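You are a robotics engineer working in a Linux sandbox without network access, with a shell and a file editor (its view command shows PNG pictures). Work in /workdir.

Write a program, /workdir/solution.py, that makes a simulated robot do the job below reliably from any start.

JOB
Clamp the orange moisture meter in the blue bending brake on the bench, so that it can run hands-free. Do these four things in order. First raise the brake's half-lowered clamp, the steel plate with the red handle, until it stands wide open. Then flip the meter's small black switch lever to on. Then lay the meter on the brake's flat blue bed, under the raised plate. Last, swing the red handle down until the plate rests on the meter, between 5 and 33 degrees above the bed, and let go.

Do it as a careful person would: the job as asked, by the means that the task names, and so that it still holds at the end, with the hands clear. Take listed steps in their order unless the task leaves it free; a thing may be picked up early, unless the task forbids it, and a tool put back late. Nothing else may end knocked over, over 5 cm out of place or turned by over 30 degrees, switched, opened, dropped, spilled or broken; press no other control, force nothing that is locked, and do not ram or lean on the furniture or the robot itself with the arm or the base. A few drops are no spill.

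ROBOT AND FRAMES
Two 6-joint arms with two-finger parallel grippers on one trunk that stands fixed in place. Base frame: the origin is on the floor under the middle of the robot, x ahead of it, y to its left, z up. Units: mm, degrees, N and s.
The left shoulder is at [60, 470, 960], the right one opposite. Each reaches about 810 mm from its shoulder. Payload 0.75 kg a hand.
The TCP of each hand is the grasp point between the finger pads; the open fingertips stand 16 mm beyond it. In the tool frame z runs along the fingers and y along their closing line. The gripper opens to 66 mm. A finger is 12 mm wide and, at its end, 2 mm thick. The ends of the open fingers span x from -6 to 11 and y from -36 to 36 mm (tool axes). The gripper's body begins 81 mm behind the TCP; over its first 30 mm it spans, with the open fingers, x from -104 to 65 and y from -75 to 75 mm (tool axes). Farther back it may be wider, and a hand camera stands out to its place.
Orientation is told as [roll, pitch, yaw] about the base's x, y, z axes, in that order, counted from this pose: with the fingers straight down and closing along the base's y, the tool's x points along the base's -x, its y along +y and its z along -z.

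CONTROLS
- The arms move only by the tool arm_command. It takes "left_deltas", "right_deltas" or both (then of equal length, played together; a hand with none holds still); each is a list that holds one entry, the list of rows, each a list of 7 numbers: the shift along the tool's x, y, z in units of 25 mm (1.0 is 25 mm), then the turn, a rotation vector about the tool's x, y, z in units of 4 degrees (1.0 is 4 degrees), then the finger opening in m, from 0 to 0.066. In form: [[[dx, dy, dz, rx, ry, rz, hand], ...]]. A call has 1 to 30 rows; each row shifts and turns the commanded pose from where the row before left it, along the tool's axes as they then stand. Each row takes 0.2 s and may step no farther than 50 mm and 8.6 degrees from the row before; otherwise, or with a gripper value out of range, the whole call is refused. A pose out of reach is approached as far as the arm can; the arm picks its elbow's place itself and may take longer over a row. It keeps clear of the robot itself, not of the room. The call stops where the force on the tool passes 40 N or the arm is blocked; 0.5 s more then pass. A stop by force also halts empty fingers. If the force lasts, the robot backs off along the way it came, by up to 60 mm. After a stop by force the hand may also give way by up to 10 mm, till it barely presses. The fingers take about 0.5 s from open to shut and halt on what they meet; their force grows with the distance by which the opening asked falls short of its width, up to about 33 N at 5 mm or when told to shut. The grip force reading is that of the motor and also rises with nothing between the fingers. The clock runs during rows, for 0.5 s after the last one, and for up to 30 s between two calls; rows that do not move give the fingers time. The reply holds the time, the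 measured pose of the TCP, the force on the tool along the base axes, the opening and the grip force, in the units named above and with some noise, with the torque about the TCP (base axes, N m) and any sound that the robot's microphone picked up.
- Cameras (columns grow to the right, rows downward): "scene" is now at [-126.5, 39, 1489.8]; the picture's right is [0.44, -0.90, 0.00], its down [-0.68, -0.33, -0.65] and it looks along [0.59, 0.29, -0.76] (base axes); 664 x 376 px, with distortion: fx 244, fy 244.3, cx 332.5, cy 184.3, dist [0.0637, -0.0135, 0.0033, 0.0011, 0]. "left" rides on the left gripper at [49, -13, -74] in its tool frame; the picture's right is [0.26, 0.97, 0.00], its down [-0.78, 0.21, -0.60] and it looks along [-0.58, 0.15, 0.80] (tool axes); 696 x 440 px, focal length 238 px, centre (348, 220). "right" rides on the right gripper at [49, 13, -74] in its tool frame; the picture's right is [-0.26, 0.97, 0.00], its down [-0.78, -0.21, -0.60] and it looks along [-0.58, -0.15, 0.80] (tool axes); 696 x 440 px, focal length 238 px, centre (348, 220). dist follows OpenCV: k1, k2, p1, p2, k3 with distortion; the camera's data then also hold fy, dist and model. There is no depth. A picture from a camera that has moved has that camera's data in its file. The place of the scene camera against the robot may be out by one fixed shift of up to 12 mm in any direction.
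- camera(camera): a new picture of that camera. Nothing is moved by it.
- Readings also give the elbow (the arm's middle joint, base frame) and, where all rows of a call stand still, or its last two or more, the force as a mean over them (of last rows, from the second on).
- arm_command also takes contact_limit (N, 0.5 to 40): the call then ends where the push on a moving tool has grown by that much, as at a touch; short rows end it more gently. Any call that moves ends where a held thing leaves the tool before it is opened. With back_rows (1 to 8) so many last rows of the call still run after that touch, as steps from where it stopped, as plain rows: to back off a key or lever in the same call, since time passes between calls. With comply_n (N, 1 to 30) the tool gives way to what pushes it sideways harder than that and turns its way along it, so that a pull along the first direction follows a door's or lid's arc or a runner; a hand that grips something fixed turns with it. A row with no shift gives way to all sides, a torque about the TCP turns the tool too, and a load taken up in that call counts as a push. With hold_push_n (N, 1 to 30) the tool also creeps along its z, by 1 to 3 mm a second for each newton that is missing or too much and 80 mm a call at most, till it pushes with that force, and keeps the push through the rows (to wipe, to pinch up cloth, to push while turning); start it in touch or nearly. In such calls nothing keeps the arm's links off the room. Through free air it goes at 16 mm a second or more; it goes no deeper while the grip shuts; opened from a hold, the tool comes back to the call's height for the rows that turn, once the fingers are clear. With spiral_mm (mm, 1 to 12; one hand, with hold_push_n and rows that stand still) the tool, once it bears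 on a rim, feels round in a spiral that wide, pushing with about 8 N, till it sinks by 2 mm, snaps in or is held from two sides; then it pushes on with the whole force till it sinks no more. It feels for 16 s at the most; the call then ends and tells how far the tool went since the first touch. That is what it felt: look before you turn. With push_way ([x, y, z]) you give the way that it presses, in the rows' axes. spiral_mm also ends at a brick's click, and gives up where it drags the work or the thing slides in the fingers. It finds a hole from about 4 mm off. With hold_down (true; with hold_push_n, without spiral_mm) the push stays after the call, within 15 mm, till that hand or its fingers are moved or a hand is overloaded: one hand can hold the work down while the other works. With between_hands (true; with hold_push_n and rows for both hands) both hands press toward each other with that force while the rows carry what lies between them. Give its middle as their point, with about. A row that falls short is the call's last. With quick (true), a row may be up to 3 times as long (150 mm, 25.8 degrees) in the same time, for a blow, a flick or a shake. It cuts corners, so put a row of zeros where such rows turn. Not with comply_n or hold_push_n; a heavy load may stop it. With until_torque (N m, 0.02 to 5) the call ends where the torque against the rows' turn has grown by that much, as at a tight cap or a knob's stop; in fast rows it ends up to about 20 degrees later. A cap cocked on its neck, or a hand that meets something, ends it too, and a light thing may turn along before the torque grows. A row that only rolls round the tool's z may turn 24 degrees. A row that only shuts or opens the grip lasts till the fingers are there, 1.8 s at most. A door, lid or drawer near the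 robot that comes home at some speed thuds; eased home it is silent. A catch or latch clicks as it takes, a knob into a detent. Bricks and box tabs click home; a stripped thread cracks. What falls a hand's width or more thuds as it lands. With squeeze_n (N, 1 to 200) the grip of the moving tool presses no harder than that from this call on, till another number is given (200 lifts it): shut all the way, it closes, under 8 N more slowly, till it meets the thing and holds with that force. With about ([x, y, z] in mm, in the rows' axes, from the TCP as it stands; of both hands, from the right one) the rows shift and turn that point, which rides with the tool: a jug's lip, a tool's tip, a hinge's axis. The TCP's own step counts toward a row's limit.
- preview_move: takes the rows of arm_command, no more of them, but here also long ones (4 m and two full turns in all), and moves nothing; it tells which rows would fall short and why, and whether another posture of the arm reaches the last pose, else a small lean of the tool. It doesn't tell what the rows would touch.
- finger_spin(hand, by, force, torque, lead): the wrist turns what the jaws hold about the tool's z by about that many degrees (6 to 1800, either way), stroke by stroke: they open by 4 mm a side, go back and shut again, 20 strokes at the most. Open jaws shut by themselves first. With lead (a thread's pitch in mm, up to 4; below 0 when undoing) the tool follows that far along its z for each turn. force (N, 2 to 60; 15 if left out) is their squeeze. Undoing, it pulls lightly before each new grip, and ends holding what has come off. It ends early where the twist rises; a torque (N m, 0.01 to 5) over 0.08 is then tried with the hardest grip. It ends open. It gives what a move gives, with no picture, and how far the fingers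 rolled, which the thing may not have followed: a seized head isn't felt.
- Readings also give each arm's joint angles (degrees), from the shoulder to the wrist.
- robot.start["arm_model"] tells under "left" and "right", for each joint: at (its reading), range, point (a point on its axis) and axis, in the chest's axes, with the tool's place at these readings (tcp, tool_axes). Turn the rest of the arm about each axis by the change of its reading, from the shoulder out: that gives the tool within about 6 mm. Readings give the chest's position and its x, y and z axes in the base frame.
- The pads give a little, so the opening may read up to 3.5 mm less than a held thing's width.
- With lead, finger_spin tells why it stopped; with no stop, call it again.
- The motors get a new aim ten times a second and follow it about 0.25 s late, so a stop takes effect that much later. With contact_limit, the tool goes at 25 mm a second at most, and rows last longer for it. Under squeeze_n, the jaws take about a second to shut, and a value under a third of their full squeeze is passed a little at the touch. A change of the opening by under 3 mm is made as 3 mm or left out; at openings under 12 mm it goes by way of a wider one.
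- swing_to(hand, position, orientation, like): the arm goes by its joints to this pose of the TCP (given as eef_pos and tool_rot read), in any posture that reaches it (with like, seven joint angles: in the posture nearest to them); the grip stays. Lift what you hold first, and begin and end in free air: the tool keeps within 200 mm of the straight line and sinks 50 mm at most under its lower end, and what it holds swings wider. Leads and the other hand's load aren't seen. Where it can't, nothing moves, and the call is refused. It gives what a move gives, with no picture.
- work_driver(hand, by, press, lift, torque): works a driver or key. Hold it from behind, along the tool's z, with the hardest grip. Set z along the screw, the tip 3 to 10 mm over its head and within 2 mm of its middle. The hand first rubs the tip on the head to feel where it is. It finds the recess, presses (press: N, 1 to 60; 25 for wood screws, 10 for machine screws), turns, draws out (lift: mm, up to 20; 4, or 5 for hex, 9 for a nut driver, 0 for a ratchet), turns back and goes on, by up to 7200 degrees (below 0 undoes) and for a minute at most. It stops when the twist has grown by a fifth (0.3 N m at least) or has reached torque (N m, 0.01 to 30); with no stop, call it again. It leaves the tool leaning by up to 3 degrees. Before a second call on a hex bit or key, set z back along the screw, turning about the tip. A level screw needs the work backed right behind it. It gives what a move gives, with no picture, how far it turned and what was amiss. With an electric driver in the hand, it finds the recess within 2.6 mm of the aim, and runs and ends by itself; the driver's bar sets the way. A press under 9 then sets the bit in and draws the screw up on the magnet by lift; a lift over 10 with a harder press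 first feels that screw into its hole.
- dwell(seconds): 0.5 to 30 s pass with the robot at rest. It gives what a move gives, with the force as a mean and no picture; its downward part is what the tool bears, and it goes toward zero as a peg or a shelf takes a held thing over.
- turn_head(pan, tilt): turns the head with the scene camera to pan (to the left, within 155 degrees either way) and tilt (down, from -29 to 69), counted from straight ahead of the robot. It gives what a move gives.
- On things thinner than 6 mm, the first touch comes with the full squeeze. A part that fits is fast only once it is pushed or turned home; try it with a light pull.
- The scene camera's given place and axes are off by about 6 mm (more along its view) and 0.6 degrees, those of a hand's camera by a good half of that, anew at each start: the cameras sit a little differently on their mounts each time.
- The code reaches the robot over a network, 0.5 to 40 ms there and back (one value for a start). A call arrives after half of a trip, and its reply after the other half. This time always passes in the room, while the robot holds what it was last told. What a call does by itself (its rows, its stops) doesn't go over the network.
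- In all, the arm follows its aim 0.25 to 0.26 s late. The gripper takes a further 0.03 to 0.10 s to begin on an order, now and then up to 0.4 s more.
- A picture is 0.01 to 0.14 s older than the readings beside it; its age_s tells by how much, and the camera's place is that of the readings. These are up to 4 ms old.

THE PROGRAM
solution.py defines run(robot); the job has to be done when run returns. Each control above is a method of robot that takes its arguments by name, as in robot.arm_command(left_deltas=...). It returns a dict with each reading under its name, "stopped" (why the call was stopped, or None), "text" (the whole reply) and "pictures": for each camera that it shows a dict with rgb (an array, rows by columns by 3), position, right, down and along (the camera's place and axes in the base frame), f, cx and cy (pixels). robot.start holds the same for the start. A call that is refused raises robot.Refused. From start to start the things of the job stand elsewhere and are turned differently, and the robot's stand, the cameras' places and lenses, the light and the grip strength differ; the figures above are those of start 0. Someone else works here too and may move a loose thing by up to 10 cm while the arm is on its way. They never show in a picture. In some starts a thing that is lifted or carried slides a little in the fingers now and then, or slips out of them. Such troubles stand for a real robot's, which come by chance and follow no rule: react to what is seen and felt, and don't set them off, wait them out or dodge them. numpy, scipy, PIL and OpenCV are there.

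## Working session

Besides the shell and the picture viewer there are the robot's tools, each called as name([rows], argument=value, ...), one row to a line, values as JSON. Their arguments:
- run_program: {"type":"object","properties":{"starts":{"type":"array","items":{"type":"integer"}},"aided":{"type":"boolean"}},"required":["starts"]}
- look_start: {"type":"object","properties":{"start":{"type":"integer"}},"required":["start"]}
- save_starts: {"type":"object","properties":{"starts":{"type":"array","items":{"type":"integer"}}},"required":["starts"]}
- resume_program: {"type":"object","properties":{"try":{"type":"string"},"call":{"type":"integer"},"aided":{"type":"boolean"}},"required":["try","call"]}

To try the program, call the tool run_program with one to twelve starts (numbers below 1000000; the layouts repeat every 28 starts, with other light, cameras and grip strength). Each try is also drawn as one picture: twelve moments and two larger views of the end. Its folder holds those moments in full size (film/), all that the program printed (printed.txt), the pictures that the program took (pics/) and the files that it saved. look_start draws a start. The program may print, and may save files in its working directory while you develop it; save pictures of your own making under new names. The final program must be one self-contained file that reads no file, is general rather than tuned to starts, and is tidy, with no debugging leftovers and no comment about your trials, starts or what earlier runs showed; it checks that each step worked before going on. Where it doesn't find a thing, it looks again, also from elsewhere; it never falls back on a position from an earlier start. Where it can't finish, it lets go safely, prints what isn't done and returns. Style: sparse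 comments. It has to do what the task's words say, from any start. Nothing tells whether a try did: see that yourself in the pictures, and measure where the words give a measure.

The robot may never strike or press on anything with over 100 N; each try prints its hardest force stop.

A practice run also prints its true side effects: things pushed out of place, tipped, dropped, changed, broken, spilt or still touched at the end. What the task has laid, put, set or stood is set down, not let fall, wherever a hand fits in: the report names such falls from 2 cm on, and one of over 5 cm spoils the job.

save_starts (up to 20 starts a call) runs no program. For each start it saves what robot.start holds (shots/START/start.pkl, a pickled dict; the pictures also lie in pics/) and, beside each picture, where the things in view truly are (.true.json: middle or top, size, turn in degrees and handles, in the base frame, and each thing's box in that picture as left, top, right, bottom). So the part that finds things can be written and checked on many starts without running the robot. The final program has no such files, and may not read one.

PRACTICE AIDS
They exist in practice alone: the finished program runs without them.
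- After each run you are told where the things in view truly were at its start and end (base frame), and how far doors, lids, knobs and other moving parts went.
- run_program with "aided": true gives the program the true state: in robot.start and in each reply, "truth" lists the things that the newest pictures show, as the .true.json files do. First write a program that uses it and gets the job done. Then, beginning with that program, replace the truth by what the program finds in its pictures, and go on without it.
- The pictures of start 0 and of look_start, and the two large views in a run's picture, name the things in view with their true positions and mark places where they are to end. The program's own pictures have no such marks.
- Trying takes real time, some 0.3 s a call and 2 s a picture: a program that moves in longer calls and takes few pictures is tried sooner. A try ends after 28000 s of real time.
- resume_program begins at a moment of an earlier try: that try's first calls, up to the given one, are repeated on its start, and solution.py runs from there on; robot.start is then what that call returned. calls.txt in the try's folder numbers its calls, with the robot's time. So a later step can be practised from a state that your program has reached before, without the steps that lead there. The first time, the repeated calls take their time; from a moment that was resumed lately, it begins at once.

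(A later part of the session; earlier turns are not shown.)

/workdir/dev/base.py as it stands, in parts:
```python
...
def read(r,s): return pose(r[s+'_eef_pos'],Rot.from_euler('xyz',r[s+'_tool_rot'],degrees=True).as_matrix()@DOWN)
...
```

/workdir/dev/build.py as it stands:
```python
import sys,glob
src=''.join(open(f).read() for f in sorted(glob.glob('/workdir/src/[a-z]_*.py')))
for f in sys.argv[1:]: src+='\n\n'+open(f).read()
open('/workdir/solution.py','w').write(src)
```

run_program(starts=[213,138,122,117,224,225,226,227], aided=true)

```text
start 213: the program ran to its end; ended at 383 s after 194 calls; force stops 0; side effects: none; picture: runs/036_start213/film.png
truly, at the start (base frame, mm): flashing brake clamp middle [570.0, 170.0, 1035.0], turned to 35.0 degrees (shut 0.0, open 85.0); moisture meter power switch middle [366.0, 31.0, 904.0], turned to -0.0 degrees (shut 0.0, open 50.0); moisture meter middle [359.0, 71.0, 874.0], turned 11.0 degrees; flashing brake bed top [570.0, 105.0, 960.0], turned 0.0 degrees; emergency light cord middle [565.0, 413.0, 1117.0]; anchors tilt bin middle [487.0, 267.0, 1321.0], turned to -0.0 degrees (shut 0.0, open 42.0); duct fan wheel middle [577.0, 620.0, 960.0], turned to -0.0 degrees (shut 0.0, open 360.0); barb tees tilt bin middle [612.0, 267.0, 1321.0], turned to -0.0 degrees (shut 0.0, open 42.0)
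truly, at the end (base frame, mm): flashing brake clamp middle [570.0, 157.0, 1013.0], turned to 17.6 degrees (shut 0.0, open 85.0); moisture meter power switch middle [502.0, 86.0, 1004.0], turned to 50.0 degrees (shut 0.0, open 50.0); moisture meter middle [526.0, 100.0, 974.0], turned -60.0 degrees; flashing brake bed top [570.0, 105.0, 960.0], turned 0.0 degrees; anchors tilt bin middle [487.0, 267.0, 1321.0], turned to -0.0 degrees (shut 0.0, open 42.0)
truly, parts that move: flashing brake clamp turns from 0 (shut) to 85 (open) degrees: 35 at the start, 17.6 to 85 on the way, 17.6 at the end; moisture meter power switch turns from 0 (shut) to 50 (open) degrees: -0 at the start, -0 to 50 on the way, 50 at the end; anchors tilt bin turns from 0 (shut) to 42 (open) degrees: -0 at the start, -0 to -0 on the way, -0 at the end; duct fan wheel turns from 0 (shut) to 360 (open) degrees: -0 at the start, -0 to -0 on the way, -0 at the end; barb tees tilt bin turns from 0 (shut) to 42 (open) degrees: -0 at the start, -0 to -0 on the way, -0 at the end; flashing brake apron lever turns from 0 (shut) to 92 (open) degrees: -0 at the start, -0 to -0 on the way, -0 at the end; clamps tilt bin turns from 0 (shut) to 42 (open) degrees: -0 at the start, -0 to -0 on the way, -0 at the end; flashing strip leg turns from 0 (shut) to 110 (open) degrees: 0 at the start, 0 to 0 on the way, 0 at the end
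Trying again: the meter isn't where it was.
Done: the meter is on, and the plate rests on it at 17 degrees.

start 138: the program ran to its end; ended at 221 s after 109 calls; force stops 0; side effects: none; picture: runs/036_start138/film.png
truly, at the start (base frame, mm): flashing brake clamp middle [570.0, 120.0, 1035.0], turned to 35.0 degrees (shut 0.0, open 85.0); moisture meter power switch middle [349.0, 29.0, 904.0], turned to -0.0 degrees (shut 0.0, open 50.0); moisture meter middle [351.0, 69.0, 874.0], turned -3.0 degrees; flashing brake bed top [570.0, 55.0, 960.0], turned 0.0 degrees; emergency light cord middle [565.0, 363.0, 1117.0]; duct fan wheel middle [577.0, 570.0, 960.0], turned to -0.0 degrees (shut 0.0, open 360.0); anchors tilt bin middle [488.0, 217.0, 1321.0], turned to -0.0 degrees (shut 0.0, open 42.0); duct fan power switch middle [580.0, 686.0, 907.0], turned to -0.0 degrees (shut 0.0, open 50.0); barb tees tilt bin middle [612.0, 217.0, 1321.0], turned to -0.0 degrees (shut 0.0, open 42.0)
truly, at the end (base frame, mm): flashing brake clamp middle [570.0, 108.0, 1015.0], turned to 19.1 degrees (shut 0.0, open 85.0); moisture meter power switch middle [513.0, 19.0, 1004.0], turned to 49.8 degrees (shut 0.0, open 50.0); moisture meter middle [524.0, 45.0, 974.0], turned -25.0 degrees; flashing brake bed top [570.0, 55.0, 960.0], turned 0.0 degrees; anchors tilt bin middle [488.0, 217.0, 1321.0], turned to -0.0 degrees (shut 0.0, open 42.0)
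truly, parts that move: flashing brake clamp turns from 0 (shut) to 85 (open) degrees: 35 at the start, 19.1 to 85 on the way, 19.1 at the end; moisture meter power switch turns from 0 (shut) to 50 (open) degrees: -0 at the start, -0 to 49.8 on the way, 49.8 at the end; duct fan wheel turns from 0 (shut) to 360 (open) degrees: -0 at the start, -0 to -0 on the way, -0 at the end; anchors tilt bin turns from 0 (shut) to 42 (open) degrees: -0 at the start, -0 to -0 on the way, -0 at the end; duct fan power switch turns from 0 (shut) to 50 (open) degrees: -0 at the start, -0 to -0 on the way, -0 at the end; barb tees tilt bin turns from 0 (shut) to 42 (open) degrees: -0 at the start, -0 to -0 on the way, -0 at the end; flashing brake apron lever turns from 0 (shut) to 92 (open) degrees: -0 at the start, -0 to -0 on the way, -0 at the end; clamps tilt bin turns from 0 (shut) to 42 (open) degrees: -0 at the start, -0 to -0 on the way, -0 at the end
Done: the meter is on, and the plate rests on it at 19 degrees.

start 122: the program ran to its end; ended at 273 s after 140 calls; force stops 0; side effects: none; picture: runs/036_start122/film.png
truly, at the start (base frame, mm): flashing brake clamp middle [570.0, 170.0, 1035.0], turned to 35.0 degrees (shut 0.0, open 85.0); moisture meter power switch middle [343.0, 22.0, 904.0], turned to -0.0 degrees (shut 0.0, open 50.0); moisture meter middle [380.0, 5.0, 874.0], turned -114.0 degrees; flashing brake bed top [570.0, 105.0, 960.0], turned 0.0 degrees; emergency light cord middle [565.0, 413.0, 1117.0]; anchors tilt bin middle [487.0, 267.0, 1321.0], turned to -0.0 degrees (shut 0.0, open 42.0); duct fan wheel middle [577.0, 620.0, 960.0], turned to -0.0 degrees (shut 0.0, open 360.0); barb tees tilt bin middle [612.0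, 267.0, 1321.0], turned to -0.0 degrees (shut 0.0, open 42.0)
truly, at the end (base frame, mm): flashing brake clamp middle [570.0, 157.0, 1015.0], turned to 18.9 degrees (shut 0.0, open 85.0); moisture meter power switch middle [502.0, 68.0, 1004.0], turned to 50.0 degrees (shut 0.0, open 50.0); moisture meter middle [512.0, 94.0, 974.0], turned -20.0 degrees; flashing brake bed top [570.0, 105.0, 960.0], turned 0.0 degrees; anchors tilt bin middle [487.0, 267.0, 1321.0], turned to -0.0 degrees (shut 0.0, open 42.0)
truly, parts that move: flashing brake clamp turns from 0 (shut) to 85 (open) degrees: 35 at the start, 18.9 to 85 on the way, 18.9 at the end; moisture meter power switch turns from 0 (shut) to 50 (open) degrees: -0 at the start, -0 to 50 on the way, 50 at the end; anchors tilt bin turns from 0 (shut) to 42 (open) degrees: -0 at the start, -0 to -0 on the way, -0 at the end; duct fan wheel turns from 0 (shut) to 360 (open) degrees: -0 at the start, -0 to -0 on the way, -0 at the end; barb tees tilt bin turns from 0 (shut) to 42 (open) degrees: -0 at the start, -0 to -0 on the way, -0 at the end; flashing brake apron lever turns from 0 (shut) to 92 (open) degrees: -0 at the start, -0 to -0 on the way, -0 at the end; clamps tilt bin turns from 0 (shut) to 42 (open) degrees: -0 at the start, -0 to -0 on the way, -0 at the end; flashing strip leg turns from 0 (shut) to 110 (open) degrees: 0 at the start, 0 to 0 on the way, 0 at the end
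Done: the meter is on, and the plate rests on it at 19 degrees.

start 117: the program ran to its end; ended at 333 s after 188 calls; force stops 0; side effects: none; picture: runs/036_start117/film.png
truly, at the start (base frame, mm): flashing brake clamp middle [570.0, 170.0, 1035.0], turned to 35.0 degrees (shut 0.0, open 85.0); moisture meter power switch middle [469.0, 45.0, 904.0], turned to -0.0 degrees (shut 0.0, open 50.0); moisture meter middle [468.0, 5.0, 874.0], turned 178.0 degrees; flashing brake bed top [570.0, 105.0, 960.0], turned 0.0 degrees; emergency light cord middle [565.0, 413.0, 1117.0]; anchors tilt bin middle [487.0, 267.0, 1321.0], turned to -0.0 degrees (shut 0.0, open 42.0); duct fan wheel middle [577.0, 620.0, 960.0], turned to -0.0 degrees (shut 0.0, open 360.0); barb tees tilt bin middle [612.0, 267.0, 1321.0], turned to -0.0 degrees (shut 0.0, open 42.0)
truly, at the end (base frame, mm): flashing brake clamp middle [570.0, 157.0, 1013.0], turned to 17.9 degrees (shut 0.0, open 85.0); moisture meter power switch middle [492.0, 87.0, 1004.0], turned to 50.0 degrees (shut 0.0, open 50.0); moisture meter middle [517.0, 101.0, 974.0], turned -60.0 degrees; flashing brake bed top [570.0, 105.0, 960.0], turned 0.0 degrees; anchors tilt bin middle [487.0, 267.0, 1321.0], turned to -0.0 degrees (shut 0.0, open 42.0)
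truly, parts that move: flashing brake clamp turns from 0 (shut) to 85 (open) degrees: 35 at the start, 17.9 to 85 on the way, 17.9 at the end; moisture meter power switch turns from 0 (shut) to 50 (open) degrees: -0 at the start, -0 to 50 on the way, 50 at the end; anchors tilt bin turns from 0 (shut) to 42 (open) degrees: -0 at the start, -0 to -0 on the way, -0 at the end; duct fan wheel turns from 0 (shut) to 360 (open) degrees: -0 at the start, -0 to -0 on the way, -0 at the end; barb tees tilt bin turns from 0 (shut) to 42 (open) degrees: -0 at the start, -0 to -0 on the way, -0 at the end; flashing brake apron lever turns from 0 (shut) to 92 (open) degrees: -0 at the start, -0 to -0 on the way, -0 at the end; clamps tilt bin turns from 0 (shut) to 42 (open) degrees: -0 at the start, -0 to -0 on the way, -0 at the end; flashing strip leg turns from 0 (shut) to 110 (open) degrees: 0 at the start, 0 to 0 on the way, 0 at the end
Done: the meter is on, and the plate rests on it at 18 degrees.

start 224: the program ran to its end; ended at 269 s after 139 calls; force stops 0; side effects: none; picture: runs/036_start224/film.png
truly, at the start (base frame, mm): flashing brake clamp middle [570.0, 170.0, 1035.0], turned to 35.0 degrees (shut 0.0, open 85.0); moisture meter power switch middle [394.0, -25.0, 904.0], turned to -0.0 degrees (shut 0.0, open 50.0); moisture meter middle [431.0, -8.0, 874.0], turned -66.0 degrees; flashing brake bed top [570.0, 105.0, 960.0], turned 0.0 degrees; emergency light cord middle [565.0, 413.0, 1117.0]; anchors tilt bin middle [487.0, 267.0, 1321.0], turned to -0.0 degrees (shut 0.0, open 42.0); duct fan wheel middle [577.0, 620.0, 960.0], turned to -0.0 degrees (shut 0.0, open 360.0); barb tees tilt bin middle [612.0, 267.0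, 1321.0], turned to -0.0 degrees (shut 0.0, open 42.0)
truly, at the end (base frame, mm): flashing brake clamp middle [570.0, 158.0, 1015.0], turned to 19.4 degrees (shut 0.0, open 85.0); moisture meter power switch middle [505.0, 70.0, 1004.0], turned to 49.8 degrees (shut 0.0, open 50.0); moisture meter middle [517.0, 96.0, 974.0], turned -26.0 degrees; flashing brake bed top [570.0, 105.0, 960.0], turned 0.0 degrees; anchors tilt bin middle [487.0, 267.0, 1321.0], turned to -0.0 degrees (shut 0.0, open 42.0)
truly, parts that move: flashing brake clamp turns from 0 (shut) to 85 (open) degrees: 35 at the start, 19.4 to 85 on the way, 19.4 at the end; moisture meter power switch turns from 0 (shut) to 50 (open) degrees: -0 at the start, -0 to 49.8 on the way, 49.8 at the end; anchors tilt bin turns from 0 (shut) to 42 (open) degrees: -0 at the start, -0 to -0 on the way, -0 at the end; duct fan wheel turns from 0 (shut) to 360 (open) degrees: -0 at the start, -0 to -0 on the way, -0 at the end; barb tees tilt bin turns from 0 (shut) to 42 (open) degrees: -0 at the start, -0 to -0 on the way, -0 at the end; flashing brake apron lever turns from 0 (shut) to 92 (open) degrees: -0 at the start, -0 to -0 on the way, -0 at the end; clamps tilt bin turns from 0 (shut) to 42 (open) degrees: -0 at the start, -0 to -0 on the way, -0 at the end; flashing strip leg turns from 0 (shut) to 110 (open) degrees: 0 at the start, 0 to 0 on the way, 0 at the end
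Done: the meter is on, and the plate rests on it at 20 degrees.

start 225: the program ran to its end; ended at 289 s after 146 calls; force stops 0; side effects: none; picture: runs/036_start225/film.png
truly, at the start (base frame, mm): flashing brake clamp middle [570.0, 120.0, 1035.0], turned to 35.0 degrees (shut 0.0, open 85.0); moisture meter power switch middle [376.0, -76.0, 904.0], turned to -0.0 degrees (shut 0.0, open 50.0); moisture meter middle [397.0, -40.0, 874.0], turned -31.0 degrees; flashing brake bed top [570.0, 55.0, 960.0], turned 0.0 degrees; emergency light cord middle [565.0, 363.0, 1117.0]; anchors tilt bin middle [488.0, 217.0, 1321.0], turned to -0.0 degrees (shut 0.0, open 42.0); duct fan wheel middle [577.0, 570.0, 960.0], turned to -0.0 degrees (shut 0.0, open 360.0); barb tees tilt bin middle [612.0, 217.0, 1321.0], turned to -0.0 degrees (shut 0.0, open 42.0); duct fan power switch middle [580.0, 686.0, 907.0], turned to -0.0 degrees (shut 0.0, open 50.0)
truly, at the end (base frame, mm): flashing brake clamp middle [570.0, 107.0, 1015.0], turned to 19.0 degrees (shut 0.0, open 85.0); moisture meter power switch middle [513.0, 19.0, 1004.0], turned to 50.0 degrees (shut 0.0, open 50.0); moisture meter middle [525.0, 44.0, 974.0], turned -25.0 degrees; flashing brake bed top [570.0, 55.0, 960.0], turned 0.0 degrees; anchors tilt bin middle [488.0, 217.0, 1321.0], turned to -0.0 degrees (shut 0.0, open 42.0)
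truly, parts that move: flashing brake clamp turns from 0 (shut) to 85 (open) degrees: 35 at the start, 19 to 85 on the way, 19 at the end; moisture meter power switch turns from 0 (shut) to 50 (open) degrees: -0 at the start, -0 to 50 on the way, 50 at the end; anchors tilt bin turns from 0 (shut) to 42 (open) degrees: -0 at the start, -0 to -0 on the way, -0 at the end; duct fan wheel turns from 0 (shut) to 360 (open) degrees: -0 at the start, -0 to -0 on the way, -0 at the end; barb tees tilt bin turns from 0 (shut) to 42 (open) degrees: -0 at the start, -0 to -0 on the way, -0 at the end; duct fan power switch turns from 0 (shut) to 50 (open) degrees: -0 at the start, -0 to -0 on the way, -0 at the end; flashing brake apron lever turns from 0 (shut) to 92 (open) degrees: -0 at the start, -0 to -0 on the way, -0 at the end; clamps tilt bin turns from 0 (shut) to 42 (open) degrees: -0 at the start, -0 to -0 on the way, -0 at the end
Trying again: the meter isn't where it was.
Done: the meter is on, and the plate rests on it at 19 degrees.

start 226: the program ran to its end; ended at 347 s after 181 calls; force stops 1, the hardest at 40 N; side effects: none; picture: runs/036_start226/film.png
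truly, at the start (base frame, mm): flashing brake clamp middle [570.0, 170.0, 1035.0], turned to 35.0 degrees (shut 0.0, open 85.0); moisture meter power switch middle [408.0, 36.0, 904.0], turned to -0.0 degrees (shut 0.0, open 50.0); moisture meter middle [394.0, -2.0, 874.0], turned 160.0 degrees; flashing brake bed top [570.0, 105.0, 960.0], turned 0.0 degrees; emergency light cord middle [565.0, 413.0, 1117.0]; anchors tilt bin middle [487.0, 267.0, 1321.0], turned to -0.0 degrees (shut 0.0, open 42.0); duct fan wheel middle [577.0, 620.0, 960.0], turned to -0.0 degrees (shut 0.0, open 360.0); barb tees tilt bin middle [612.0, 267.0, 1321.0], turned to -0.0 degrees (shut 0.0, open 42.0)
truly, at the end (base frame, mm): flashing brake clamp middle [570.0, 156.0, 1012.0], turned to 16.9 degrees (shut 0.0, open 85.0); moisture meter power switch middle [513.0, 77.0, 1004.0], turned to 50.0 degrees (shut 0.0, open 50.0); moisture meter middle [536.0, 93.0, 974.0], turned -55.0 degrees; flashing brake bed top [570.0, 105.0, 960.0], turned 0.0 degrees; anchors tilt bin middle [487.0, 267.0, 1321.0], turned to -0.0 degrees (shut 0.0, open 42.0)
truly, parts that move: flashing brake clamp turns from 0 (shut) to 85 (open) degrees: 35 at the start, 16.9 to 85 on the way, 16.9 at the end; moisture meter power switch turns from 0 (shut) to 50 (open) degrees: -0 at the start, -0 to 50 on the way, 50 at the end; anchors tilt bin turns from 0 (shut) to 42 (open) degrees: -0 at the start, -0 to -0 on the way, -0 at the end; duct fan wheel turns from 0 (shut) to 360 (open) degrees: -0 at the start, -0 to -0 on the way, -0 at the end; barb tees tilt bin turns from 0 (shut) to 42 (open) degrees: -0 at the start, -0 to -0 on the way, -0 at the end; flashing brake apron lever turns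 from 0 (shut) to 92 (open) degrees: -0 at the start, -0 to -0 on the way, -0 at the end; clamps tilt bin turns from 0 (shut) to 42 (open) degrees: -0 at the start, -0 to -0 on the way, -0 at the end; flashing strip leg turns from 0 (shut) to 110 (open) degrees: 0 at the start, 0 to 0 on the way, 0 at the end
Trying again: the meter slipped out of the fingers.
Done: the meter is on, and the plate rests on it at 17 degrees.

start 227: the program ran to its end; ended at 345 s after 179 calls; force stops 0; side effects: none; picture: runs/036_start227/film.png
truly, at the start (base frame, mm): flashing brake clamp middle [570.0, 170.0, 1035.0], turned to 35.0 degrees (shut 0.0, open 85.0); moisture meter power switch middle [340.0, 3.0, 904.0], turned to -0.0 degrees (shut 0.0, open 50.0); moisture meter middle [380.0, 2.0, 874.0], turned -91.0 degrees; flashing brake bed top [570.0, 105.0, 960.0], turned 0.0 degrees; emergency light cord middle [565.0, 413.0, 1117.0]; anchors tilt bin middle [487.0, 267.0, 1321.0], turned to -0.0 degrees (shut 0.0, open 42.0); duct fan wheel middle [577.0, 620.0, 960.0], turned to -0.0 degrees (shut 0.0, open 360.0); barb tees tilt bin middle [612.0, 267.0, 1321.0], turned to -0.0 degrees (shut 0.0, open 42.0)
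truly, at the end (base frame, mm): flashing brake clamp middle [570.0, 157.0, 1015.0], turned to 18.9 degrees (shut 0.0, open 85.0); moisture meter power switch middle [500.0, 68.0, 1004.0], turned to 49.9 degrees (shut 0.0, open 50.0); moisture meter middle [511.0, 94.0, 974.0], turned -25.0 degrees; flashing brake bed top [570.0, 105.0, 960.0], turned 0.0 degrees; anchors tilt bin middle [487.0, 267.0, 1321.0], turned to -0.0 degrees (shut 0.0, open 42.0)
truly, parts that move: flashing brake clamp turns from 0 (shut) to 85 (open) degrees: 35 at the start, 18.9 to 85 on the way, 18.9 at the end; moisture meter power switch turns from 0 (shut) to 50 (open) degrees: -0 at the start, -0 to 49.9 on the way, 49.9 at the end; anchors tilt bin turns from 0 (shut) to 42 (open) degrees: -0 at the start, -0 to -0 on the way, -0 at the end; duct fan wheel turns from 0 (shut) to 360 (open) degrees: -0 at the start, -0 to -0 on the way, -0 at the end; barb tees tilt bin turns from 0 (shut) to 42 (open) degrees: -0 at the start, -0 to -0 on the way, -0 at the end; flashing brake apron lever turns from 0 (shut) to 92 (open) degrees: -0 at the start, -0 to -0 on the way, -0 at the end; clamps tilt bin turns from 0 (shut) to 42 (open) degrees: -0 at the start, -0 to -0 on the way, -0 at the end; flashing strip leg turns from 0 (shut) to 110 (open) degrees: 0 at the start, 0 to 0 on the way, 0 at the end
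Trying again: the meter isn't where it was.
Done: the meter is on, and the plate rests on it at 19 degrees.
```

```bash
cd /workdir && python3 dev/build.py && wc -l solution.py && python3 -c "import ast;ast.parse(open('solution.py').read());print('ok')" && grep -n "open(\|pickle\|truth\|imwrite\|\.save(" solution.py; grep -n "#" solution.py | head -60; head -30 solution.py
```

```text
1617 solution.py
ok
36:# ---------------------------------------------------------------- geometry
162:# ---------------------------------------------------------------- arm model
236:# ---------------------------------------------------------------- motion
239:# Where each joint comes to rest against its aim, after turning backward and forward, and how that grows with reach.
429:# ---------------------------------------------------------------- pictures
488:# An outline gives, for an eye in its own frame, points with their tangent steps and outward directions.
605:# ---------------------------------------------------------------- shapes
639:# ---------------------------------------------------------------- searching
734:# How far the meter may shift (mm) and turn (degrees) between two looks.
737:# The share of each outline that a fit must find in a picture to go unquestioned.
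880:                # About half of the error is the scene camera's, which both arms share.
905:                # The meter may have been moved: go by the surroundings alone, then seek it anew.
924:# ---------------------------------------------------------------- planning
1187:# ---------------------------------------------------------------- the job
1213:    # ---- getting about and finding things
1269:    # ---- the clamp
1352:    # ---- the meter
1579:    # ---- the whole
"""Clamp the moisture meter in the bending brake.

Lengths are in mm and angles in degrees; a pose is a 4x4 matrix in the base frame.
The brake's frame lies on the bench top under the middle of the clamp's hinge: x along the
hinge, y toward the wall. The meter's frame lies under the middle of its case: y toward the pins.
"""
import collections
import itertools

import cv2
import numpy as np
from scipy.sparse.csgraph import dijkstra
from scipy.spatial.transform import Rotation

SIDES = ("left", "right")
DOWN = np.diag([-1.0, 1.0, -1.0])
UP = np.array([0.0, 0.0, 1.0])
OPEN = 66.0

BENCH_Z = 860.0
BENCH_CORNER = (-270.7, -296.0)
BED_Z = 100.0
GAUGE_PINS = np.array([(-50.0, -60.0, 104.0), (50.0, -60.0, 104.0)])
HINGE_Z = 121.0
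CLAMP_OPEN = 85.0
BAR = np.array([0.0, -85.0, 59.0])
BAR_HALF, BAR_RADIUS = 94.5, 7.5
DISPLAY_Z = 28.8
LEVER_PIVOT, LEVER_LEAN = (0.0, -27.7, 30.0), 25.0
```

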